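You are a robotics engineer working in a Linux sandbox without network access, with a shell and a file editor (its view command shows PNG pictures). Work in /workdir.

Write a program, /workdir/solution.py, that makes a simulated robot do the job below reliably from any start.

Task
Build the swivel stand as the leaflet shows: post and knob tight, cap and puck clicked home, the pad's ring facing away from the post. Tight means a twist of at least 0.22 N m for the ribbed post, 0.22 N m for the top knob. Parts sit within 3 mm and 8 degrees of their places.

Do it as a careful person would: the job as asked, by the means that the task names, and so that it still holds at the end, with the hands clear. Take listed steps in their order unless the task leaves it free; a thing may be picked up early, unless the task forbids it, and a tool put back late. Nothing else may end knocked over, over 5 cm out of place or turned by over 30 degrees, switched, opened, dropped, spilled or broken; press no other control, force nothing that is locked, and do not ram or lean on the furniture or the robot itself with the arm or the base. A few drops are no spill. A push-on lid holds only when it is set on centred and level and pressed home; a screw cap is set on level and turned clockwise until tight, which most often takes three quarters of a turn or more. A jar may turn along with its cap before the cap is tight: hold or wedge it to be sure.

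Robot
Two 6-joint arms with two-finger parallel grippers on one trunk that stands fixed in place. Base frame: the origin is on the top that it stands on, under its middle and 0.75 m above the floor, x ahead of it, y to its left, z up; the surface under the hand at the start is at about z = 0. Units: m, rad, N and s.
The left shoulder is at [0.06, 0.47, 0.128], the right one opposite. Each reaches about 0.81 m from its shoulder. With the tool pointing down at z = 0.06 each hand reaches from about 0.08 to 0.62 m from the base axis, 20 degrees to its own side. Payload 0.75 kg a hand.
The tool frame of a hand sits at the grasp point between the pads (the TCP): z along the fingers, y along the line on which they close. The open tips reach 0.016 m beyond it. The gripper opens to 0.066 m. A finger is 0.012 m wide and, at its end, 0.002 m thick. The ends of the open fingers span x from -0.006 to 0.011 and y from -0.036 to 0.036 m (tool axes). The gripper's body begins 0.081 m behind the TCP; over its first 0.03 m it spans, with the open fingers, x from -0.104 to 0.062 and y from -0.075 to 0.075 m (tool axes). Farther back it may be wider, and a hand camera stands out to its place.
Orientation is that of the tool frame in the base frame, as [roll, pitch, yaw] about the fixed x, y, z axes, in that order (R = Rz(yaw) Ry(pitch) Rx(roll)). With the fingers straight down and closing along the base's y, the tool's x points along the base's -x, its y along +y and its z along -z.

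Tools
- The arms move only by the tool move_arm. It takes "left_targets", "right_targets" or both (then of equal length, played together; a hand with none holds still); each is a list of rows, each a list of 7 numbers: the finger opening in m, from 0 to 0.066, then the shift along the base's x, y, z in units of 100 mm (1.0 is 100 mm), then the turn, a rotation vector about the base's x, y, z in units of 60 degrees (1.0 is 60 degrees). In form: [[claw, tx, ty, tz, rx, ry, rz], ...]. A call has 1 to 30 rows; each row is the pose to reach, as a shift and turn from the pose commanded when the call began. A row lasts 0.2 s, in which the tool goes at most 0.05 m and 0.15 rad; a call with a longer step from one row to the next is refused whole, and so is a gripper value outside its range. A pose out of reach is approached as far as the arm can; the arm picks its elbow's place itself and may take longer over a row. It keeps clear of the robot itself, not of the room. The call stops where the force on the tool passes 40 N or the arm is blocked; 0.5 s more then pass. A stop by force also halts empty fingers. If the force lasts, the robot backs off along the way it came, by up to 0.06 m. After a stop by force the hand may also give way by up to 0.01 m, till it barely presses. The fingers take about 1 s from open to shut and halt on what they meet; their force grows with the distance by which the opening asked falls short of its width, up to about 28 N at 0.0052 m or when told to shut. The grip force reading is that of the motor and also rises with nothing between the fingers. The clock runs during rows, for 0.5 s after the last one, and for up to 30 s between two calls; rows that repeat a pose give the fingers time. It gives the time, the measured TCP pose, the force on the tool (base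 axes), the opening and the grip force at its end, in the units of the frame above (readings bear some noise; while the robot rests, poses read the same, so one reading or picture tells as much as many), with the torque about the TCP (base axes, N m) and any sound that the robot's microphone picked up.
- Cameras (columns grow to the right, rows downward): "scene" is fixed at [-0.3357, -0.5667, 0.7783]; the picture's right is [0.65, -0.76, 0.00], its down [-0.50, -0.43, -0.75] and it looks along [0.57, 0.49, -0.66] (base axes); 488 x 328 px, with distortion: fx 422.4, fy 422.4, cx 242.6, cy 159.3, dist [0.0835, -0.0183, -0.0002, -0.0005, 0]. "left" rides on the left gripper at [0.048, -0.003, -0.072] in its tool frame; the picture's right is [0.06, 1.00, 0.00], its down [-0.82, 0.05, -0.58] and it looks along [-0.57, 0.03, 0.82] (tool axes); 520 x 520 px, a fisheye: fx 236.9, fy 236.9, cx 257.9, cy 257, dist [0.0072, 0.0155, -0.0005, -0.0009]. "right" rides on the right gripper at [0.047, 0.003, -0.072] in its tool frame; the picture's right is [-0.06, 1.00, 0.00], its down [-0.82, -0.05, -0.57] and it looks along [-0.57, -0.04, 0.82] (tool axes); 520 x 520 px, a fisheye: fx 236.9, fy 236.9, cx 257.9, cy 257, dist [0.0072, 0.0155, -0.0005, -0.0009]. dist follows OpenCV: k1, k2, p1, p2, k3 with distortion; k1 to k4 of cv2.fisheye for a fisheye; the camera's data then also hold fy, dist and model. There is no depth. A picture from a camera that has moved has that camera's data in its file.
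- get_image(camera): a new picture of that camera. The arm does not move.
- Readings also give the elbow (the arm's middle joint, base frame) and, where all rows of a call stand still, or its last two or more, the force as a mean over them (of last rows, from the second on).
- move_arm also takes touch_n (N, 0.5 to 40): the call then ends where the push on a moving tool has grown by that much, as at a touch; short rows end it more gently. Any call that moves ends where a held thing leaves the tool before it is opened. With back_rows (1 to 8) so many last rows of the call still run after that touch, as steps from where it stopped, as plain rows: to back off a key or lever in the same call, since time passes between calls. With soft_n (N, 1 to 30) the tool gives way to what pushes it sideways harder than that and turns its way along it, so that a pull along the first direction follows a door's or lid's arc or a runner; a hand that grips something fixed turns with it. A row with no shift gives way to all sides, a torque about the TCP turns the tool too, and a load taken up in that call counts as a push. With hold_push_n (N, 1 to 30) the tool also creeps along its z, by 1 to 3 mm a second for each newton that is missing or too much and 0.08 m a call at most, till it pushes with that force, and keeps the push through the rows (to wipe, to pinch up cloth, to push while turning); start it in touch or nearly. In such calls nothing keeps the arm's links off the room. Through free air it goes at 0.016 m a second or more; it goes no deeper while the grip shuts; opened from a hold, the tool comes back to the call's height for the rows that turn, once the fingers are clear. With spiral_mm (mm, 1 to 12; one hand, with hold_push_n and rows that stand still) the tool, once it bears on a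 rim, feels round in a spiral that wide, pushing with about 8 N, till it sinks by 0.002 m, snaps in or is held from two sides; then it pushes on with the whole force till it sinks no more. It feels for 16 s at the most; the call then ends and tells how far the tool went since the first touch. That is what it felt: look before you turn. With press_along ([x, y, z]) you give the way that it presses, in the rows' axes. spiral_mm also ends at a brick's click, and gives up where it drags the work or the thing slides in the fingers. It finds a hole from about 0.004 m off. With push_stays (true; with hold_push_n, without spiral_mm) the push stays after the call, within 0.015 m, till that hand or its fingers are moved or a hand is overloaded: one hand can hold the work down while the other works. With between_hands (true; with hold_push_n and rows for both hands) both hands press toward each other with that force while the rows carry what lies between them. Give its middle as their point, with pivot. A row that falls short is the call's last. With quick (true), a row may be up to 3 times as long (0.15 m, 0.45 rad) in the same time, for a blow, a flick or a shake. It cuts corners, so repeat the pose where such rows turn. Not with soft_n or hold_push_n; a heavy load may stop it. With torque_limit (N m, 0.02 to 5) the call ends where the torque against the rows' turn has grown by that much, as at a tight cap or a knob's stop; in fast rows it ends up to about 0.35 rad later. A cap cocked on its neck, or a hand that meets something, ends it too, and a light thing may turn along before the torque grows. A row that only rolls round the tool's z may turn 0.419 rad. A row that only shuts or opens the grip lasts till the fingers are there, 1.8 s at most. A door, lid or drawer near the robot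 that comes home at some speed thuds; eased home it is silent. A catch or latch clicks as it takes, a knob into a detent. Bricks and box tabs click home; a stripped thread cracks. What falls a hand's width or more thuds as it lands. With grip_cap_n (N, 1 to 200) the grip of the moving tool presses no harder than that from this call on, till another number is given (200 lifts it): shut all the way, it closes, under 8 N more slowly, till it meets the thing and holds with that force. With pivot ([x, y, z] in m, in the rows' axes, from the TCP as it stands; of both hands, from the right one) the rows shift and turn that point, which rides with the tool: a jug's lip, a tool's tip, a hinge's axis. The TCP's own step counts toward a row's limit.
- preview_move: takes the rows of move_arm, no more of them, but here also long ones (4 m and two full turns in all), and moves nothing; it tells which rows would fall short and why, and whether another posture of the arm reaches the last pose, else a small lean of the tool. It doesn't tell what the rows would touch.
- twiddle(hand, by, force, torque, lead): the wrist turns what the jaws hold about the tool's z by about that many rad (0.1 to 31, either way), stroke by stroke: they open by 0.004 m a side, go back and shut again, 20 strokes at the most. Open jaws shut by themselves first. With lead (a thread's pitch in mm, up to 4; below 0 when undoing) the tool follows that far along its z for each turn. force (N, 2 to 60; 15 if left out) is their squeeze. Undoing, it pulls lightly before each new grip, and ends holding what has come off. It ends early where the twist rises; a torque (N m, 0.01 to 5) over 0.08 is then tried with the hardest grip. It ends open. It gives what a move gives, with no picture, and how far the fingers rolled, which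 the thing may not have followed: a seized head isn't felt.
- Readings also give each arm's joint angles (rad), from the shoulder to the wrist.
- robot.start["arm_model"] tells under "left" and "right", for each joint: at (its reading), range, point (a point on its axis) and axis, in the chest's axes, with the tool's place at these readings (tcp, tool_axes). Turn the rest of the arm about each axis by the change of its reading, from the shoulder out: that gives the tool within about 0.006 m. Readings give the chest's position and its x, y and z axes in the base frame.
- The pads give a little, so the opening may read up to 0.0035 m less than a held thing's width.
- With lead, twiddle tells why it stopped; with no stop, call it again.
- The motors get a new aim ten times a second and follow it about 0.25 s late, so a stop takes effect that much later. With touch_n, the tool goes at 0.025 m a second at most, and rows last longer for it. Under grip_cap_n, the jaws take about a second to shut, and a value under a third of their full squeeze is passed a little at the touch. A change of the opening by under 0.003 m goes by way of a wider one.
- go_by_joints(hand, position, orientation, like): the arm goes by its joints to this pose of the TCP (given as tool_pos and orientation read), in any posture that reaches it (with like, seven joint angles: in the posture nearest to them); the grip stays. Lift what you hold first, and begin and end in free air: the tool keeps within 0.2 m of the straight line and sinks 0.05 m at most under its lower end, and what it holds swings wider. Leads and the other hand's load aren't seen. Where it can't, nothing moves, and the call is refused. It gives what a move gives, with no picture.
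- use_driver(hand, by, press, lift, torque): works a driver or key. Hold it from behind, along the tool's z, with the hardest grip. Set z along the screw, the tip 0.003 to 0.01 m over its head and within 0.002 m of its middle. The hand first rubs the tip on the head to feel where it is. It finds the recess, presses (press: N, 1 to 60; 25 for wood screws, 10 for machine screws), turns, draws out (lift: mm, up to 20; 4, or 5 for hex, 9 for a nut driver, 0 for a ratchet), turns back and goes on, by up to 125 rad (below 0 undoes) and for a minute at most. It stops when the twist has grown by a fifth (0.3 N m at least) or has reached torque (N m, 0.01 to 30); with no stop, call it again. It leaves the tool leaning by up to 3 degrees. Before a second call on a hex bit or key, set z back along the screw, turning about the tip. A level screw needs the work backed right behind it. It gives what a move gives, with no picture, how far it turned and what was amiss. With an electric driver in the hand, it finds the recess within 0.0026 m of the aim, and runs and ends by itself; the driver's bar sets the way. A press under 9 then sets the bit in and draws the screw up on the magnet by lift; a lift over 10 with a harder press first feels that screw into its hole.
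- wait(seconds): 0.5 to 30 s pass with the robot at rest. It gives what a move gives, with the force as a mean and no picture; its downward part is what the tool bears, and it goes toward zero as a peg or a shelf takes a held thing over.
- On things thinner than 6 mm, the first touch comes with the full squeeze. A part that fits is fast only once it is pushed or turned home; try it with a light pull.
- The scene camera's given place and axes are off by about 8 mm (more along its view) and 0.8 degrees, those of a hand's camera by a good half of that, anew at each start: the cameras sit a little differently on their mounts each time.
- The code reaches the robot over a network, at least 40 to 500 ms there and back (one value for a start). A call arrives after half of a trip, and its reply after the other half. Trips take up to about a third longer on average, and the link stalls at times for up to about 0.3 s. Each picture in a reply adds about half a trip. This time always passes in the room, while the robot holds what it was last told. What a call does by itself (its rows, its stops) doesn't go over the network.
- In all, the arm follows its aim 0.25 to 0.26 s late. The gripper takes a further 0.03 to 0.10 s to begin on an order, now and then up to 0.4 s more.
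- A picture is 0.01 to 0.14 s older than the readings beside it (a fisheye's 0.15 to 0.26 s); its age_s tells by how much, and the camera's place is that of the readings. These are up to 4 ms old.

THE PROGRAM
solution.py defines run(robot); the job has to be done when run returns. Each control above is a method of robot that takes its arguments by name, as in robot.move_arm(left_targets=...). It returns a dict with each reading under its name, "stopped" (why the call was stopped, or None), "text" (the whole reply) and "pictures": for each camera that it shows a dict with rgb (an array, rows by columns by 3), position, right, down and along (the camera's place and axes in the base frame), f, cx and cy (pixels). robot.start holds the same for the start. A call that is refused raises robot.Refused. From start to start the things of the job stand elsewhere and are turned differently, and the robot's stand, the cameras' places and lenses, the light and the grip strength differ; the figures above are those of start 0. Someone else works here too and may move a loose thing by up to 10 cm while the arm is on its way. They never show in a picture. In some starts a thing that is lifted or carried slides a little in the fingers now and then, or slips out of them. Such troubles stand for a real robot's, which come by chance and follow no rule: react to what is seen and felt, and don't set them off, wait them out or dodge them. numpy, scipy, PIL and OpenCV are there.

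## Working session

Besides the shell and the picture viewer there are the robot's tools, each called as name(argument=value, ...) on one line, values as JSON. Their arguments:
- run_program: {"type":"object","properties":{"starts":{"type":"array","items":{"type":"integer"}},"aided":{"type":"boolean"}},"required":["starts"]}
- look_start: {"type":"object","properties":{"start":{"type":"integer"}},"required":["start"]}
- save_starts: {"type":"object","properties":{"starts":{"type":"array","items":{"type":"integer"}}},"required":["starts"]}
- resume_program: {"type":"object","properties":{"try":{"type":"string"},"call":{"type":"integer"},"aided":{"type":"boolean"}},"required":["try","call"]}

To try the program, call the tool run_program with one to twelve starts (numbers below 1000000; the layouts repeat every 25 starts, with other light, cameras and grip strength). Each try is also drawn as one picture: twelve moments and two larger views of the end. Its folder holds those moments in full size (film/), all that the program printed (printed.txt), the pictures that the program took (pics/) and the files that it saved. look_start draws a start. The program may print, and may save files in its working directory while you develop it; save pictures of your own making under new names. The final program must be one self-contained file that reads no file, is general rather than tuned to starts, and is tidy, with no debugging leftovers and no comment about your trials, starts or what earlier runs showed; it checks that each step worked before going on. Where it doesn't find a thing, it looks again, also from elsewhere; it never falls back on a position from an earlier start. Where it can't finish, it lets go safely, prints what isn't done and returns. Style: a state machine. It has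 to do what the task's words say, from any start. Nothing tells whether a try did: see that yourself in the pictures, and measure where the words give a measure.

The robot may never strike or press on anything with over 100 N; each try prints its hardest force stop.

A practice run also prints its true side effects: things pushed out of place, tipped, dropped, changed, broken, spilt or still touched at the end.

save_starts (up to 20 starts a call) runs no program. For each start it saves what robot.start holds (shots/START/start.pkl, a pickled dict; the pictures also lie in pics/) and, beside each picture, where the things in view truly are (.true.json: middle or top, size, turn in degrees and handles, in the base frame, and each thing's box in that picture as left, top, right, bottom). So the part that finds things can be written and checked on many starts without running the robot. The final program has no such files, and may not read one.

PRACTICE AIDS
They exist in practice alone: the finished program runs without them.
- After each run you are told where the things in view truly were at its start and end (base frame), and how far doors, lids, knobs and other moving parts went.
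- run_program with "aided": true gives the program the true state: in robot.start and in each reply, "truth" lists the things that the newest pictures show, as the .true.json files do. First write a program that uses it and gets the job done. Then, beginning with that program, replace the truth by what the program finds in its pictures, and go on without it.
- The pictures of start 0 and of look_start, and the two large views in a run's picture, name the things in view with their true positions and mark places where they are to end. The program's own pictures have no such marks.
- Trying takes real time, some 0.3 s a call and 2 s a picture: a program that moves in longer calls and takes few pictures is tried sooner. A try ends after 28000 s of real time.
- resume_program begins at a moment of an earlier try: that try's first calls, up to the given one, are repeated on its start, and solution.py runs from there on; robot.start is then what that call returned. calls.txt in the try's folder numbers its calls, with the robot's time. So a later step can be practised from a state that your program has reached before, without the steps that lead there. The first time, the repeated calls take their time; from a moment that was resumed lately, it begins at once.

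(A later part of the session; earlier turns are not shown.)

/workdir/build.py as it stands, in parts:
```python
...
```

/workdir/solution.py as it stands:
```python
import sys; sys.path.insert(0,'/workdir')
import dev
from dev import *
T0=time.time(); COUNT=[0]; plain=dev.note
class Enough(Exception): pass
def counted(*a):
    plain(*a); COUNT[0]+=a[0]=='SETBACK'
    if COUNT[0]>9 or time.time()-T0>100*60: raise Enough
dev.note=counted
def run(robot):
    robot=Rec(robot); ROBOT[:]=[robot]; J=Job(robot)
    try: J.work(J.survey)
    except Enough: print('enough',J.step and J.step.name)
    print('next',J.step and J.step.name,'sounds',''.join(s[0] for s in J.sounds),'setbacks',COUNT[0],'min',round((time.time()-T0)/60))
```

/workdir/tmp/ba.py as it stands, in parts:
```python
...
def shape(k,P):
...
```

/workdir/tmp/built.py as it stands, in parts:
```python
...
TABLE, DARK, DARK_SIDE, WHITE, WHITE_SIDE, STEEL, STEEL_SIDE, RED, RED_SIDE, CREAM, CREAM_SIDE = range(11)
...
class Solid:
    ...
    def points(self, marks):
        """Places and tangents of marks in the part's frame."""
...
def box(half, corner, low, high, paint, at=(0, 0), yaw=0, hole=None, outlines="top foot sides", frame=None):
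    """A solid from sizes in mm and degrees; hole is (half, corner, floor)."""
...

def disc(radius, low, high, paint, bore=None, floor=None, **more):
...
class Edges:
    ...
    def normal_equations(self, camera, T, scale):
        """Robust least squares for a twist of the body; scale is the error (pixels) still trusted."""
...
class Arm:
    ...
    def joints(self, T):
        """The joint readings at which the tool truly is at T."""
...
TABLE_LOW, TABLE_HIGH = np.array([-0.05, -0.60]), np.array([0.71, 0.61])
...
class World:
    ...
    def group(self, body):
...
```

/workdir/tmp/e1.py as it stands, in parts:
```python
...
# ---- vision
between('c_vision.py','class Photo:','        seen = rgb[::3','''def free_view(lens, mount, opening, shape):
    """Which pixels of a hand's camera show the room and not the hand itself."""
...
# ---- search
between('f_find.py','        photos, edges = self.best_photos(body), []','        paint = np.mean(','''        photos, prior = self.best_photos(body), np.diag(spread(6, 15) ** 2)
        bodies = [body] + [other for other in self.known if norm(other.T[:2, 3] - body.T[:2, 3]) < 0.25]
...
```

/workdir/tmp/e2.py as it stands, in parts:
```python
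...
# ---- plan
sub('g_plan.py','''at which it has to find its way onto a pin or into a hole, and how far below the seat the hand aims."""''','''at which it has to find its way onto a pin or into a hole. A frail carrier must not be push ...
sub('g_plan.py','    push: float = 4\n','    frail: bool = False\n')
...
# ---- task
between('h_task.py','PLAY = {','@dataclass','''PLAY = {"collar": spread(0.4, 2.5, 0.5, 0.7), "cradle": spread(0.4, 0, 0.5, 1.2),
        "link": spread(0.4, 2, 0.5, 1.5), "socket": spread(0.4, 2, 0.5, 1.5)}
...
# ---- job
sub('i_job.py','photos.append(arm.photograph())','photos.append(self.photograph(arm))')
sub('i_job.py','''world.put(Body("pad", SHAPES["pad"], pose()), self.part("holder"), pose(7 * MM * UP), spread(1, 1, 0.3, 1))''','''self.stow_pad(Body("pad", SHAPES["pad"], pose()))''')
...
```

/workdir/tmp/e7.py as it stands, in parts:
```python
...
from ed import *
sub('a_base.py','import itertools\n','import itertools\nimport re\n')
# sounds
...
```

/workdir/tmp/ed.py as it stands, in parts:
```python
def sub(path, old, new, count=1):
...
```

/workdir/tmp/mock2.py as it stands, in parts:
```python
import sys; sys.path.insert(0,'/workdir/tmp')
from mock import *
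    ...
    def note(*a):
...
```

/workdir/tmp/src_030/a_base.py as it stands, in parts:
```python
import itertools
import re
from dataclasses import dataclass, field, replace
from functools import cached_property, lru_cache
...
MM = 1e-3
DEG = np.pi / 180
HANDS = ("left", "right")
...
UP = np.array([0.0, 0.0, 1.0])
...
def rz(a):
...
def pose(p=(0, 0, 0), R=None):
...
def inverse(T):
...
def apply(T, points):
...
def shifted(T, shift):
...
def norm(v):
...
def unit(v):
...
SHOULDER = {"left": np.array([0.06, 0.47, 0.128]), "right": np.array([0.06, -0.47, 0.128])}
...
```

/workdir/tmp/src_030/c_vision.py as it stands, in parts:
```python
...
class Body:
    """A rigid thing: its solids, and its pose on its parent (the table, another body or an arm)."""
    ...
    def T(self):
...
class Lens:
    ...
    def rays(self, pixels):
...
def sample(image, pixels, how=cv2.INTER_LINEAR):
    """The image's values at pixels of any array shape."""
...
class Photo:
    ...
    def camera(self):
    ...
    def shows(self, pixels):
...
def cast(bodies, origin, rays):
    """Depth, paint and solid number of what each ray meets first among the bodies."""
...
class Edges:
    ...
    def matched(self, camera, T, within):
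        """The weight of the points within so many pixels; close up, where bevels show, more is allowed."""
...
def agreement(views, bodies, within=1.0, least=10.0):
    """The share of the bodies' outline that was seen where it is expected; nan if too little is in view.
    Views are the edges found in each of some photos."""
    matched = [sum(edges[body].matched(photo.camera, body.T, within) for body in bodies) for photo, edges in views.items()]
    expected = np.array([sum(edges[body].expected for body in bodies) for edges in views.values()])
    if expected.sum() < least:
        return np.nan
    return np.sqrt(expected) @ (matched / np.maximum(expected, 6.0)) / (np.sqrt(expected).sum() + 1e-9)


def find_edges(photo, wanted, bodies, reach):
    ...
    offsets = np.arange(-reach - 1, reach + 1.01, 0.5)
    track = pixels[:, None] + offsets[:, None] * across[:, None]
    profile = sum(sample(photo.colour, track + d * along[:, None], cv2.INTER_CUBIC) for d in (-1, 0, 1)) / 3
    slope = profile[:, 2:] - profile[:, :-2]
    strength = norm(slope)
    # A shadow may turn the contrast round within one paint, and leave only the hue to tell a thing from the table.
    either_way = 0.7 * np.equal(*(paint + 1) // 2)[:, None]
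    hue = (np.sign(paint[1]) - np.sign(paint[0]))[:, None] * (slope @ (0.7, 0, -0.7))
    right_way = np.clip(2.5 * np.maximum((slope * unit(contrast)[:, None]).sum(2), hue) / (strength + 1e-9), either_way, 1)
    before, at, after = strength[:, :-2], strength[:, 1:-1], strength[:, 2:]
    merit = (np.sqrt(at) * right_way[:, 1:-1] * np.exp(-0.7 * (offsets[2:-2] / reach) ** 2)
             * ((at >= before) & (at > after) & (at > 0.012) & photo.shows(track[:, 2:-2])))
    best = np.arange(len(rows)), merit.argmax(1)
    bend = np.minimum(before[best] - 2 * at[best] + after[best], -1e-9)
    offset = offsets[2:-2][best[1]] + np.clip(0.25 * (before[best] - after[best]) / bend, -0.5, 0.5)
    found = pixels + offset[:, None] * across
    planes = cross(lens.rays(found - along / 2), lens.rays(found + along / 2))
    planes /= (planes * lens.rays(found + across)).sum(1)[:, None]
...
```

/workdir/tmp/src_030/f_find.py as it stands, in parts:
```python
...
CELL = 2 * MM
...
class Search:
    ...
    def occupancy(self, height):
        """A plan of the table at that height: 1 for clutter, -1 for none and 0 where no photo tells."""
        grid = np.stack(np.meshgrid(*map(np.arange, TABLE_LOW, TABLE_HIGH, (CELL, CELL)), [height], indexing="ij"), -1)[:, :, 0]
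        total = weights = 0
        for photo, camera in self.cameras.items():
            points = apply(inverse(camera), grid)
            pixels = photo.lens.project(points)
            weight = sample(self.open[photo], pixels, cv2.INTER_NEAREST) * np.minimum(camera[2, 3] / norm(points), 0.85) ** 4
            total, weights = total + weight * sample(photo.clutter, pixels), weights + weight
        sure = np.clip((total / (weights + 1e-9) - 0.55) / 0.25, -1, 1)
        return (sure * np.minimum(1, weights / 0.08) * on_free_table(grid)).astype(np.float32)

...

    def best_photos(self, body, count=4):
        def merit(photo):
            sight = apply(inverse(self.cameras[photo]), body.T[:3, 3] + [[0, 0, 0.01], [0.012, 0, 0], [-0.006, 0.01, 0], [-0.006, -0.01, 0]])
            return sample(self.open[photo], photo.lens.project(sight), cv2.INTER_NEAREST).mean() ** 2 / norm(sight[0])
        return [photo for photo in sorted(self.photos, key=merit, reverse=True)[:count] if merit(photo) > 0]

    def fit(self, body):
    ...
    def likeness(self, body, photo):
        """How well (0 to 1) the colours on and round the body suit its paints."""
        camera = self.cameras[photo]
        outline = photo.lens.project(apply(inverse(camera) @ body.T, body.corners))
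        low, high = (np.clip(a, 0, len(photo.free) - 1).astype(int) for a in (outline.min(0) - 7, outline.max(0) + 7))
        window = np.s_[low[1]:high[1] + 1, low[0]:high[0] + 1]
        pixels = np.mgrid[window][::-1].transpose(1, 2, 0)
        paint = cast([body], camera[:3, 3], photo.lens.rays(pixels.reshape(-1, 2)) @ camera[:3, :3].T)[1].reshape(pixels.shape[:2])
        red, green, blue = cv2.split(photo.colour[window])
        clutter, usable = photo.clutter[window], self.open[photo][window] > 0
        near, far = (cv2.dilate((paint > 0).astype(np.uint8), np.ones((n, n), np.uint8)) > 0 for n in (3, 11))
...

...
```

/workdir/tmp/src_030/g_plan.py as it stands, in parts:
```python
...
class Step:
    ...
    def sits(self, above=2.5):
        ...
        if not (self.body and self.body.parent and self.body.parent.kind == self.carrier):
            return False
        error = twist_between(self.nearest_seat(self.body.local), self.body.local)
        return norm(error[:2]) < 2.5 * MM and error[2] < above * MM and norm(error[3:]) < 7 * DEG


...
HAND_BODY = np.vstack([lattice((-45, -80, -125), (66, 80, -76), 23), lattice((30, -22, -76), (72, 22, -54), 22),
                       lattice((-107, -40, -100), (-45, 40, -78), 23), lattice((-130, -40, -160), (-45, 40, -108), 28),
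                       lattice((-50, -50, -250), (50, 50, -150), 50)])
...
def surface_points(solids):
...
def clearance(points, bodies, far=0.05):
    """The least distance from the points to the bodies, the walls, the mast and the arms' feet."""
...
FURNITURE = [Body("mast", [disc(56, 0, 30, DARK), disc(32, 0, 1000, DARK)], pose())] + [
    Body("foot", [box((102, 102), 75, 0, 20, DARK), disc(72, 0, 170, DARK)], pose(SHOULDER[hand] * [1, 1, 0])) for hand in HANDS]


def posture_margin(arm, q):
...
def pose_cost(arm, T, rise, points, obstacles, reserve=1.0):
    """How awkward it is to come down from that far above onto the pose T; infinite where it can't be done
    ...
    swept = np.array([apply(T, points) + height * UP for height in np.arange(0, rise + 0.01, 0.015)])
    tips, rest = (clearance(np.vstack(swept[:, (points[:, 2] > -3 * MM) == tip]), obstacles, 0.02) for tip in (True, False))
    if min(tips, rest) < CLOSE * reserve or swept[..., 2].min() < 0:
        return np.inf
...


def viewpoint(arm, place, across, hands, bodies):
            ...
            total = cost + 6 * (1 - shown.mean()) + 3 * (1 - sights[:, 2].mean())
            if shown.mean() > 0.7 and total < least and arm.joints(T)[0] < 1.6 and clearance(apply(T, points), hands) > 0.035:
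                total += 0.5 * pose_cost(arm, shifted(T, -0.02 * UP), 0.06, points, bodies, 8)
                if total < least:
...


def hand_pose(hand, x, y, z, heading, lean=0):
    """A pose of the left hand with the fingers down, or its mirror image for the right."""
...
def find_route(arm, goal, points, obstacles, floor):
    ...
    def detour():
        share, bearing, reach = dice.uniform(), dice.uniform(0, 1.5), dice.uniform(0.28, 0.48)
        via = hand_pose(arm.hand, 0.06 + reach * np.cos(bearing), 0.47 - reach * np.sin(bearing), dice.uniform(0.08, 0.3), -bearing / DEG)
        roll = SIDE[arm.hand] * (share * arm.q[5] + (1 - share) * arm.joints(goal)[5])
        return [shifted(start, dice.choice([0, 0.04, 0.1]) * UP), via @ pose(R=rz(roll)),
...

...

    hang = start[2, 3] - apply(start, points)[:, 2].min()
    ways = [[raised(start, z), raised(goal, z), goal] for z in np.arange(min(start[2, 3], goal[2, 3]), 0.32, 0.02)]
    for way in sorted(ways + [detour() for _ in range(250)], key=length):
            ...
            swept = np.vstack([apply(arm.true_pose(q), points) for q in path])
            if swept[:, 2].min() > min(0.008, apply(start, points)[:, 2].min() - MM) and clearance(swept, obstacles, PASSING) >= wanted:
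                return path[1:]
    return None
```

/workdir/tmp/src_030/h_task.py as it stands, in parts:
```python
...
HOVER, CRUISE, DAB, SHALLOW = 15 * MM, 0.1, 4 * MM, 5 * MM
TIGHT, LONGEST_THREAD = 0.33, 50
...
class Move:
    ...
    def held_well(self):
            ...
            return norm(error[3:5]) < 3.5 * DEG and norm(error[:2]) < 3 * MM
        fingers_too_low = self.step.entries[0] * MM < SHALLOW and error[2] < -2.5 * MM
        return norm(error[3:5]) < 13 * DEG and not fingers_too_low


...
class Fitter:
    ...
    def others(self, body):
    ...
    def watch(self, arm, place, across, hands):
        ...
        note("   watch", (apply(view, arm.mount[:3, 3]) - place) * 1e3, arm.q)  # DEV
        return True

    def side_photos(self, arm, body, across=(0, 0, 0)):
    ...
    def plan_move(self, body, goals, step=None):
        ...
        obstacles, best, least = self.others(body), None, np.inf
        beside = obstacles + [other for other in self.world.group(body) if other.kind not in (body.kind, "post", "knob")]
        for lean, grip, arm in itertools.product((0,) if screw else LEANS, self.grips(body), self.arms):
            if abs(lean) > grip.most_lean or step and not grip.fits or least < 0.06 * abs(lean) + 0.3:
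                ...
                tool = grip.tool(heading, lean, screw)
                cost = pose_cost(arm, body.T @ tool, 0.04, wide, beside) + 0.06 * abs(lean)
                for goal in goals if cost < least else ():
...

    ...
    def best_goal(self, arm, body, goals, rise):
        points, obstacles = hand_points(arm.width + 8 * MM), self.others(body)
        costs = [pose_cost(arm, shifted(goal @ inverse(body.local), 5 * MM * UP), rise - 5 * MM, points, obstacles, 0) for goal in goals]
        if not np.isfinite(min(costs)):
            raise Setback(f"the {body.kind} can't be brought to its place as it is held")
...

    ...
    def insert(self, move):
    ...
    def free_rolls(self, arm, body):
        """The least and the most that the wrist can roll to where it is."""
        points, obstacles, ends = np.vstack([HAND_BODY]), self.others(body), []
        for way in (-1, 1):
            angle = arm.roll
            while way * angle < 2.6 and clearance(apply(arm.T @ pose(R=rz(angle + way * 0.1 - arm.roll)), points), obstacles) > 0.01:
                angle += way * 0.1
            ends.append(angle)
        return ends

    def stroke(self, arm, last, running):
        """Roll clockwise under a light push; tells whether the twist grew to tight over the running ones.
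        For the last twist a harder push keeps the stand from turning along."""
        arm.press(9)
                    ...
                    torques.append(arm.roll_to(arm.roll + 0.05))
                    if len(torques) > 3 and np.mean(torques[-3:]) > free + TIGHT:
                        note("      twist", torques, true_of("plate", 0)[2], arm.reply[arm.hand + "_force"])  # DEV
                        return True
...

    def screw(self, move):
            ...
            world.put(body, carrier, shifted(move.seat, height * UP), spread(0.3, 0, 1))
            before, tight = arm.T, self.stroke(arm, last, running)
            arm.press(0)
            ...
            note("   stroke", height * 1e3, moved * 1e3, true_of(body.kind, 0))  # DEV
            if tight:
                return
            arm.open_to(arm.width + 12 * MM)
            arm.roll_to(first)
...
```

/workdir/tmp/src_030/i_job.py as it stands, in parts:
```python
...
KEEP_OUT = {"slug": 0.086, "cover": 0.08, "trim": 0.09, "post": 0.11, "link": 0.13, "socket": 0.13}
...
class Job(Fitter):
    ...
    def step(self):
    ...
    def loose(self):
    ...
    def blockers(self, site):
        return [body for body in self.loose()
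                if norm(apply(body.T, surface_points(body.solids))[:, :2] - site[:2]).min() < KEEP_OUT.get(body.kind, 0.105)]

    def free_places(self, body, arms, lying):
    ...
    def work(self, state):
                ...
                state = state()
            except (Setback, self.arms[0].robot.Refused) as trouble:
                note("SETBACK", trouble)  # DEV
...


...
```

```bash
cd /workdir && cat > tmp/e31.py <<'EOF'
import sys; sys.path.insert(0,'/workdir/tmp')
from ed import sub
sub('a_base.py','import itertools\nimport re\nfrom dataclasses import dataclass, field, replace','''"""Builds the swivel stand as its leaflet shows.

The parts are found in the hand cameras' pictures by their outlines. One filter keeps their poses together with the
errors of the arms, and every photo corrects it. One hand fits a part while the other watches from the side.

The states (class Job):
    survey -> plan -> take -> fit -> (tighten | click) -> let_go -> check -> plan ... -> finish
    tell_ring, tell_puck    settle which way the pad's ring faces, and which of the discs is the puck
    search, inspect         find a part that is missed, and see how a dropped one lies
    put_down, put_back      set a part aside, or down for a new grip
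    recover                 follows any setback: it gets the hands clear and looks again
"""
import itertools
import re
from dataclasses import dataclass, replace''')
sub('c_vision.py','''    matched = [sum(edges[body].matched(photo.camera, body.T, within) for body in bodies) for photo, edges in views.items()]
''','''    matched = [sum(edges[body].matched(photo.camera, body.T, within) for body in bodies)
               for photo, edges in views.items()]
''')
sub('c_vision.py','''    right_way = np.clip(2.5 * np.maximum((slope * unit(contrast)[:, None]).sum(2), hue) / (strength + 1e-9), either_way, 1)
''','''    as_expected = np.maximum((slope * unit(contrast)[:, None]).sum(2), hue)
    right_way = np.clip(2.5 * as_expected / (strength + 1e-9), either_way, 1)
''')
sub('f_find.py','''        grid = np.stack(np.meshgrid(*map(np.arange, TABLE_LOW, TABLE_HIGH, (CELL, CELL)), [height], indexing="ij"), -1)[:, :, 0]
''','''        xs, ys = map(np.arange, TABLE_LOW, TABLE_HIGH, (CELL, CELL))
        grid = np.stack(np.meshgrid(xs, ys, [height], indexing="ij"), -1)[:, :, 0]
''')
sub('f_find.py','''            weight = sample(self.open[photo], pixels, cv2.INTER_NEAREST) * np.minimum(camera[2, 3] / norm(points), 0.85) ** 4
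''','''            steepness = np.minimum(camera[2, 3] / norm(points), 0.85)
            weight = sample(self.open[photo], pixels, cv2.INTER_NEAREST) * steepness ** 4
''')
sub('f_find.py','''    def best_photos(self, body, count=4):
        def merit(photo):
            sight = apply(inverse(self.cameras[photo]), body.T[:3, 3] + [[0, 0, 0.01], [0.012, 0, 0], [-0.006, 0.01, 0], [-0.006, -0.01, 0]])
''','''    def best_photos(self, body, count=4):
        spots = body.T[:3, 3] + [[0, 0, 0.01], [0.012, 0, 0], [-0.006, 0.01, 0], [-0.006, -0.01, 0]]

        def merit(photo):
            sight = apply(inverse(self.cameras[photo]), spots)
''')
sub('f_find.py','''        paint = cast([body], camera[:3, 3], photo.lens.rays(pixels.reshape(-1, 2)) @ camera[:3, :3].T)[1].reshape(pixels.shape[:2])
''','''        rays = photo.lens.rays(pixels.reshape(-1, 2)) @ camera[:3, :3].T
        paint = cast([body], camera[:3, 3], rays)[1].reshape(pixels.shape[:2])
''')
sub('g_plan.py','''    Body("foot", [box((102, 102), 75, 0, 20, DARK), disc(72, 0, 170, DARK)], pose(SHOULDER[hand] * [1, 1, 0])) for hand in HANDS]
''','''    Body("foot", [box((102, 102), 75, 0, 20, DARK), disc(72, 0, 170, DARK)], pose(SHOULDER[hand] * [1, 1, 0]))
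    for hand in HANDS]
''')
sub('g_plan.py','''    tips, rest = (clearance(np.vstack(swept[:, (points[:, 2] > -3 * MM) == tip]), obstacles, 0.02) for tip in (True, False))
''','''    is_tip = points[:, 2] > -3 * MM
    tips, rest = (clearance(np.vstack(swept[:, chosen]), obstacles, 0.02) for chosen in (is_tip, ~is_tip))
''')
sub('g_plan.py','''            if shown.mean() > 0.7 and total < least and arm.joints(T)[0] < 1.6 and clearance(apply(T, points), hands) > 0.035:
''','''            promising = shown.mean() > 0.7 and total < least and arm.joints(T)[0] < 1.6
            if promising and clearance(apply(T, points), hands) > 0.035:
''')
sub('g_plan.py','''        via = hand_pose(arm.hand, 0.06 + reach * np.cos(bearing), 0.47 - reach * np.sin(bearing), dice.uniform(0.08, 0.3), -bearing / DEG)
''','''        x, y, _ = SHOULDER["left"] + reach * rz(-bearing)[:, 0]
        via = hand_pose(arm.hand, x, y, dice.uniform(0.08, 0.3), -bearing / DEG)
''')
sub('g_plan.py','''    hang = start[2, 3] - apply(start, points)[:, 2].min()
''','''    lowest = apply(start, points)[:, 2].min()
    hang = start[2, 3] - lowest
''')
sub('g_plan.py','''min(0.008, apply(start, points)[:, 2].min() - MM) and''','''min(0.008, lowest - MM) and''')
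sub('h_task.py','''        beside = obstacles + [other for other in self.world.group(body) if other.kind not in (body.kind, "post", "knob")]
''','''        carried = [other for other in self.world.group(body) if other.kind not in (body.kind, "post", "knob")]
''')
sub('h_task.py','0.04, wide, beside)','0.04, wide, obstacles + carried)')
sub('h_task.py','''        costs = [pose_cost(arm, shifted(goal @ inverse(body.local), 5 * MM * UP), rise - 5 * MM, points, obstacles, 0) for goal in goals]
''','''        tools = [shifted(goal @ inverse(body.local), 5 * MM * UP) for goal in goals]
        costs = [pose_cost(arm, tool, rise - 5 * MM, points, obstacles, 0) for tool in tools]
''')
sub('h_task.py','''        points, obstacles, ends = np.vstack([HAND_BODY]), self.others(body), []
        for way in (-1, 1):
            angle = arm.roll
            while way * angle < 2.6 and clearance(apply(arm.T @ pose(R=rz(angle + way * 0.1 - arm.roll)), points), obstacles) > 0.01:
                angle += way * 0.1
''','''        def is_free(roll):
            return clearance(apply(arm.T @ pose(R=rz(roll - arm.roll)), HAND_BODY), self.others(body)) > 0.01

        ends = []
        for way in (-1, 1):
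            angle = arm.roll
            while way * angle < 2.6 and is_free(angle + way * 0.1):
                angle += way * 0.1
''')
sub('i_job.py','''        return [body for body in self.loose()
                if norm(apply(body.T, surface_points(body.solids))[:, :2] - site[:2]).min() < KEEP_OUT.get(body.kind, 0.105)]
''','''        gaps = {body: norm(apply(body.T, surface_points(body.solids))[:, :2] - site[:2]).min() for body in self.loose()}
        return [body for body, gap in gaps.items() if gap < KEEP_OUT.get(body.kind, 0.105)]
''')
sub('h_task.py','''        """Roll clockwise under a light push; tells whether the twist grew to tight over the running ones.
        For the last twist a harder push keeps the stand from turning along."""''','''        """Roll clockwise under a light push; gives the twist beyond the running ones if it grew to tight, else None.
        For the last twist a harder push keeps the stand from turning along."""''')
sub('h_task.py','''                    if len(torques) > 3 and np.mean(torques[-3:]) > free + TIGHT:
''','''                    twist = np.mean(torques[-3:]) - free
                    if len(torques) > 3 and twist > TIGHT:
''')
sub('h_task.py','''                        return True
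                note("      twist"''','''                        return twist
                note("      twist"''')
sub('h_task.py','''# DEV
        return False

    def screw''','''# DEV
        return None

    def screw''')
sub('h_task.py','before, tight = arm.T, self.stroke','before, twist = arm.T, self.stroke')
sub('h_task.py','''            if tight:
                return
''','''            if twist:
                print(f"The {body.kind} is tight, with a twist of {twist:.2f} N m.")
                return
''')
sub('h_task.py','''error[2] < -2.5 * MM
''','''error[2] < -(2.5 + 0.4 * self.step.setbacks) * MM
''')
sub('i_job.py','except (Setback, self.arms[0].robot.Refused) as','except (Setback, ValueError, self.arms[0].robot.Refused) as')
EOF
python tmp/e31.py && python build.py tmp/built.py; python tmp/lint.py tmp/built.py | head; cat tmp/mock2.py | head -80
```

```text
lines 2271 long 1 used once ['RED_SIDE', 'WHITE_SIDE', 'run']
unused def run
unused name WHITE_SIDE 175
unused name RED_SIDE 175
undefined set()
1261                 terms = [edges[body].normal_equations(self.cameras[photo], body.T, reach / 2) for photo, edges in views.items()]
--- comments
176 # Colours relative to that of the table top.
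333 # How a dropped part may come to lie: tilted about y after a turn about z, in degrees.
336 # Parts whose ends have the same outline; only the underside has a hole that is wider than this (mm, along y).
342 # Corners of a finger's outline in the tool frame, for the finger at +y with the gripper shut.
import sys; sys.path.insert(0,'/workdir/tmp')
from mock import *
def from_ck(path,chaos=0,state='plan'):
    J=pickle.load(open(path,'rb')); upgrade(J,path.split('/')[-2]); J.__class__=MJ; st=int(path.split('start')[1].split('/')[0]); R=Mock(st%25,chaos); ROBOT[:]=[R]; R.job=J; J.log=[]; J.clues=[]
    for old,new in zip(J.steps,leaflet_steps()):
        for k in ('seat','entries','turns','fixing','carrier','frail','sag'): setattr(old,k,getattr(new,k))
    for b in J.world.bodies: b.solids=SHAPES[b.kind]
    for a in J.arms: a.robot=R; R.T[a.hand]=forward(a.hand,a.q); R.q[a.hand]=a.q; a.aim=a.q.copy(); a.bias[:]=0; a.slack=SLACK.copy(); R.w[a.hand]=a.width
    for k in os.environ.get('TIP','').split():
        b=J.part(k); t,sp=TOPPLED[k][R.rng.integers(len(TOPPLED[k]))]; b.local=shifted(on_table(b.solids,rz(R.rng.uniform(0,7))@ry(t*DEG)@rz(sp*DEG)),b.T[:3,3]); J.log.append(f'{k}={t}')
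    def note(*a):
        if a[0]=='SETBACK' and J.log[-1:]!=['!'+str(a[1])[:45]]: J.log.append('!'+str(a[1])[:45])
        assert len(J.log)<120,J.log
    dev.note=note; dev.print=lambda *a: J.log.append(' '.join(map(str,a)))
    t=time.time(); J.work(getattr(J,state)); J.log.append("UNDONE "+J.step.name if J.step else "ok")
    print(st,f'cpu {time.time()-t:.0f} sim {R.clock:.0f}',J.site[:2],' '.join(J.log),flush=True); return J
def first_ck(d): return min(glob.glob(d+'/ck_*.pkl'),key=lambda f:int(f.split('ck_')[1][:-4]))
if __name__=='__main__':
    for p in sys.argv[1:]: from_ck(p if p.endswith('.pkl') else first_ck(p),int(os.environ.get('CHAOS',0)))
```

```bash
cd /workdir && export OPENBLAS_NUM_THREADS=1 && cat > tmp/e32.py <<'EOF'
import sys; sys.path.insert(0,'/workdir/tmp')
from ed import sub
sub('f_find.py','''                terms = [edges[body].normal_equations(self.cameras[photo], body.T, reach / 2) for photo, edges in views.items()]
''','''                terms = [edges[body].normal_equations(self.cameras[photo], body.T, reach / 2)
                         for photo, edges in views.items()]
''')
sub('h_task.py','''        fingers_too_low = self.step.entries[0] * MM < SHALLOW and error[2] < -(2.5 + 0.4 * self.step.setbacks) * MM
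''','''        leeway = min(2.5 + 0.4 * self.step.setbacks, 3.7) * MM
        fingers_too_low = self.step.entries[0] * MM < SHALLOW and error[2] < -leeway
''')
EOF
python tmp/e32.py && python build.py tmp/built.py; python tmp/lint.py tmp/built.py | head -6
(timeout 500 python tmp/mock2.py runs/030_start145 runs/030_start150 > tmp/m_a.txt 2>&1 &  CHAOS=1 timeout 500 python tmp/mock2.py runs/030_start147 runs/030_start153 > tmp/m_b.txt 2>&1; wait); cat tmp/m_a.txt tmp/m_b.txt | cut -c1-1500; cat tmp/y4.py | head -30; ls runs/*/rec.pkl | tail -20
```

```text
lines 2273 long 0 used once ['RED_SIDE', 'WHITE_SIDE', 'run']
unused def run
unused name WHITE_SIDE 175
unused name RED_SIDE 175
undefined set()
--- comments
176 # Colours relative to that of the table top.
145 cpu 18 sim 927 [ 0.21 -0.01] plate>:l slug:l slug:l slug:r10 slug:l cover:l trim:l post:l The post is tight, with a twist of 0.50 N m. glide:r collar:r glide:r knob:l The knob is tight, with a twist of 0.50 N m. cradle:r10 link:r puck:r10 cap:r socket:r10 cap:r pad:r cap:r30 ok
150 cpu 19 sim 996 [0.19 0.  ] glide>:r socket>:r plate>:l slug:l slug:l slug:l slug:l cover:l trim:l post:l The post is tight, with a twist of 0.50 N m. glide:r collar:r glide:r knob:r The knob is tight, with a twist of 0.50 N m. cradle:r10 link:r puck:r10 cap:r20 socket:r cap:r pad:r cap:r30 ok
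147 cpu 24 sim 1044 [ 0.26 -0.02] slug>:l puck>:r plate>:l slug:l slug:l slug:l10 <cradle moved> slug:l cover:l trim:l !the left arm stopped by chaos trim:l post:l The post is tight, with a twist of 0.50 N m. glide:l (blind) collar:r glide:r knob:r The knob is tight, with a twist of 0.50 N m. cradle:r10 <plate moved> plate>:l <plate moved> !the plate is not where it was plate>:l <cap moved> link:r puck:r10 (blind) cap:r20 socket:r cap:r pad:r !the right arm stopped by chaos pad:r cap:r30 <plate moved> ok
153 cpu 36 sim 1058 [ 0.24 -0.01] plate>:l slug:l slug:l slug:l !the left arm stopped by chaos slug:l10 cover:l trim:l10 <link moved> post:l !the left arm stopped by chaos post:l <socket moved> The post is tight, with a twist of 0.50 N m. glide:l (blind) collar:r !the right arm stopped by chaos glide:l (blind) knob:r !the right arm stopped by chaos knob:l !the left arm stopped by chaos knob:l The knob is tight, with a twist of 0.50 N m. cradle:r10 !the left arm stopped by chaos cradle:r10 link:r puck:r10 !the right arm stopped by chaos cap:r socket:r20 cap:r pad:r <plate moved> plate>:l40 !the left arm finds no free way plate>:l40 !the left arm finds no free way plate>:l40 !the left arm finds no free way plate>:l40 !the left arm finds no free way plate>:l40 !the left arm finds no free way plate>:l40 !the left arm finds no free way plate>:l40 !the left arm finds no free way plate>:l40 !the left arm finds no free way plate>:l40 !the left arm finds no free way <plate moved> plate>:l40 cap:r30 ok
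import sys; sys.path.insert(0,'/workdir/tmp')
import s6,x7,dev
from dev import *
from multiprocessing import Pool
G=np.array(eval(os.environ.get('G','1,1,1'))); plain=dev.against_table
dev.against_table=lambda rgb,free: plain(np.clip(rgb*G,0,255).astype('f'),free)
def run(d):
    N=[]; dev.note=lambda *a: N.append(a[1]) if 'search' in a[0] else None
    if os.path.exists(d+'/rec.pkl'): J,R,t=s6.survey(d); T=sum((r.get('truth') or [] for k,n,kw,r in R.L[:R.n+1]),[])
    else: J,R=x7.survey(d[5:]); T=[]
    B=truth_bodies(T); F=sorted(sum(N[2:],[]),key=lambda x:x[1])[:2]; D=[b for b in J.world.bodies if b.kind in('slug','puck')]
    bad=[b.kind+'?'*b.missed for b in J.world.bodies if b.missed or min([norm((b.T-c.T)[:2,3]) for c in B if c.kind==b.kind],default=0)>.015 and b.kind!='slug']
    w=sorted(((dimmest(b,J.world.bodies,J.overview),'s' if any(norm((b.T-c.T)[:2,3])<.02 for c in B) else 'P') for b in D),reverse=True)[:2]
    return f"{d[-3:]} {min(x[1] for x in N[1])} {' '.join(f'{k}{v}' for k,v in F)} {' '.join(f'{k}{v:.2f}' for v,k in w)} {bad or ''}"
if __name__=='__main__': print(' | '.join(Pool(2,maxtasksperchild=1).map(run,sys.argv[1:],1)))
runs/011_start0/rec.pkl
runs/012_start0/rec.pkl
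runs/013_start0/rec.pkl
runs/013_start13/rec.pkl
runs/013_start5/rec.pkl
runs/014_start0/rec.pkl
runs/014_start13/rec.pkl
runs/014_start5/rec.pkl
runs/015_start0/rec.pkl
runs/015_start13/rec.pkl
runs/015_start5/rec.pkl
runs/016_start5/rec.pkl
runs/017_start5/rec.pkl
runs/018_start5/rec.pkl
runs/019_start5/rec.pkl
runs/020_start5/rec.pkl
runs/023_start120/rec.pkl
runs/024_start101/rec.pkl
runs/024_start102/rec.pkl
runs/024_start104/rec.pkl
```

```bash
cd /workdir && export OPENBLAS_NUM_THREADS=1 && timeout 560 python tmp/y4.py runs/024_start101 runs/024_start102 runs/024_start104 runs/023_start120 2>&1 | tail -5; python build.py && head -20 solution.py
```

```text
101 0.83 slug0.89 knob0.89 P1.00 s0.75  | 102 0.78 cradle0.85 slug0.87 P1.00 s0.66  | 104 0.82 cover0.81 puck0.81 P0.98 s0.65  | 120 0.8 puck0.76 post0.85 P0.97 s0.64 
lines 2273 long 0 used once ['RED_SIDE', 'WHITE_SIDE', 'run']
"""Builds the swivel stand as its leaflet shows.

The parts are found in the hand cameras' pictures by their outlines. One filter keeps their poses together with the
errors of the arms, and every photo corrects it. One hand fits a part while the other watches from the side.

The states (class Job):
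    survey -> plan -> take -> fit -> (tighten | click) -> let_go -> check -> plan ... -> finish
    tell_ring, tell_puck    settle which way the pad's ring faces, and which of the discs is the puck
    search, inspect         find a part that is missed, and see how a dropped one lies
    put_down, put_back      set a part aside, or down for a new grip
    recover                 follows any setback: it gets the hands clear and looks again
"""
import itertools
import re
from dataclasses import dataclass, replace
from functools import cached_property, lru_cache

import cv2
import numpy as np
from scipy.optimize import linear_sum_assignment
```

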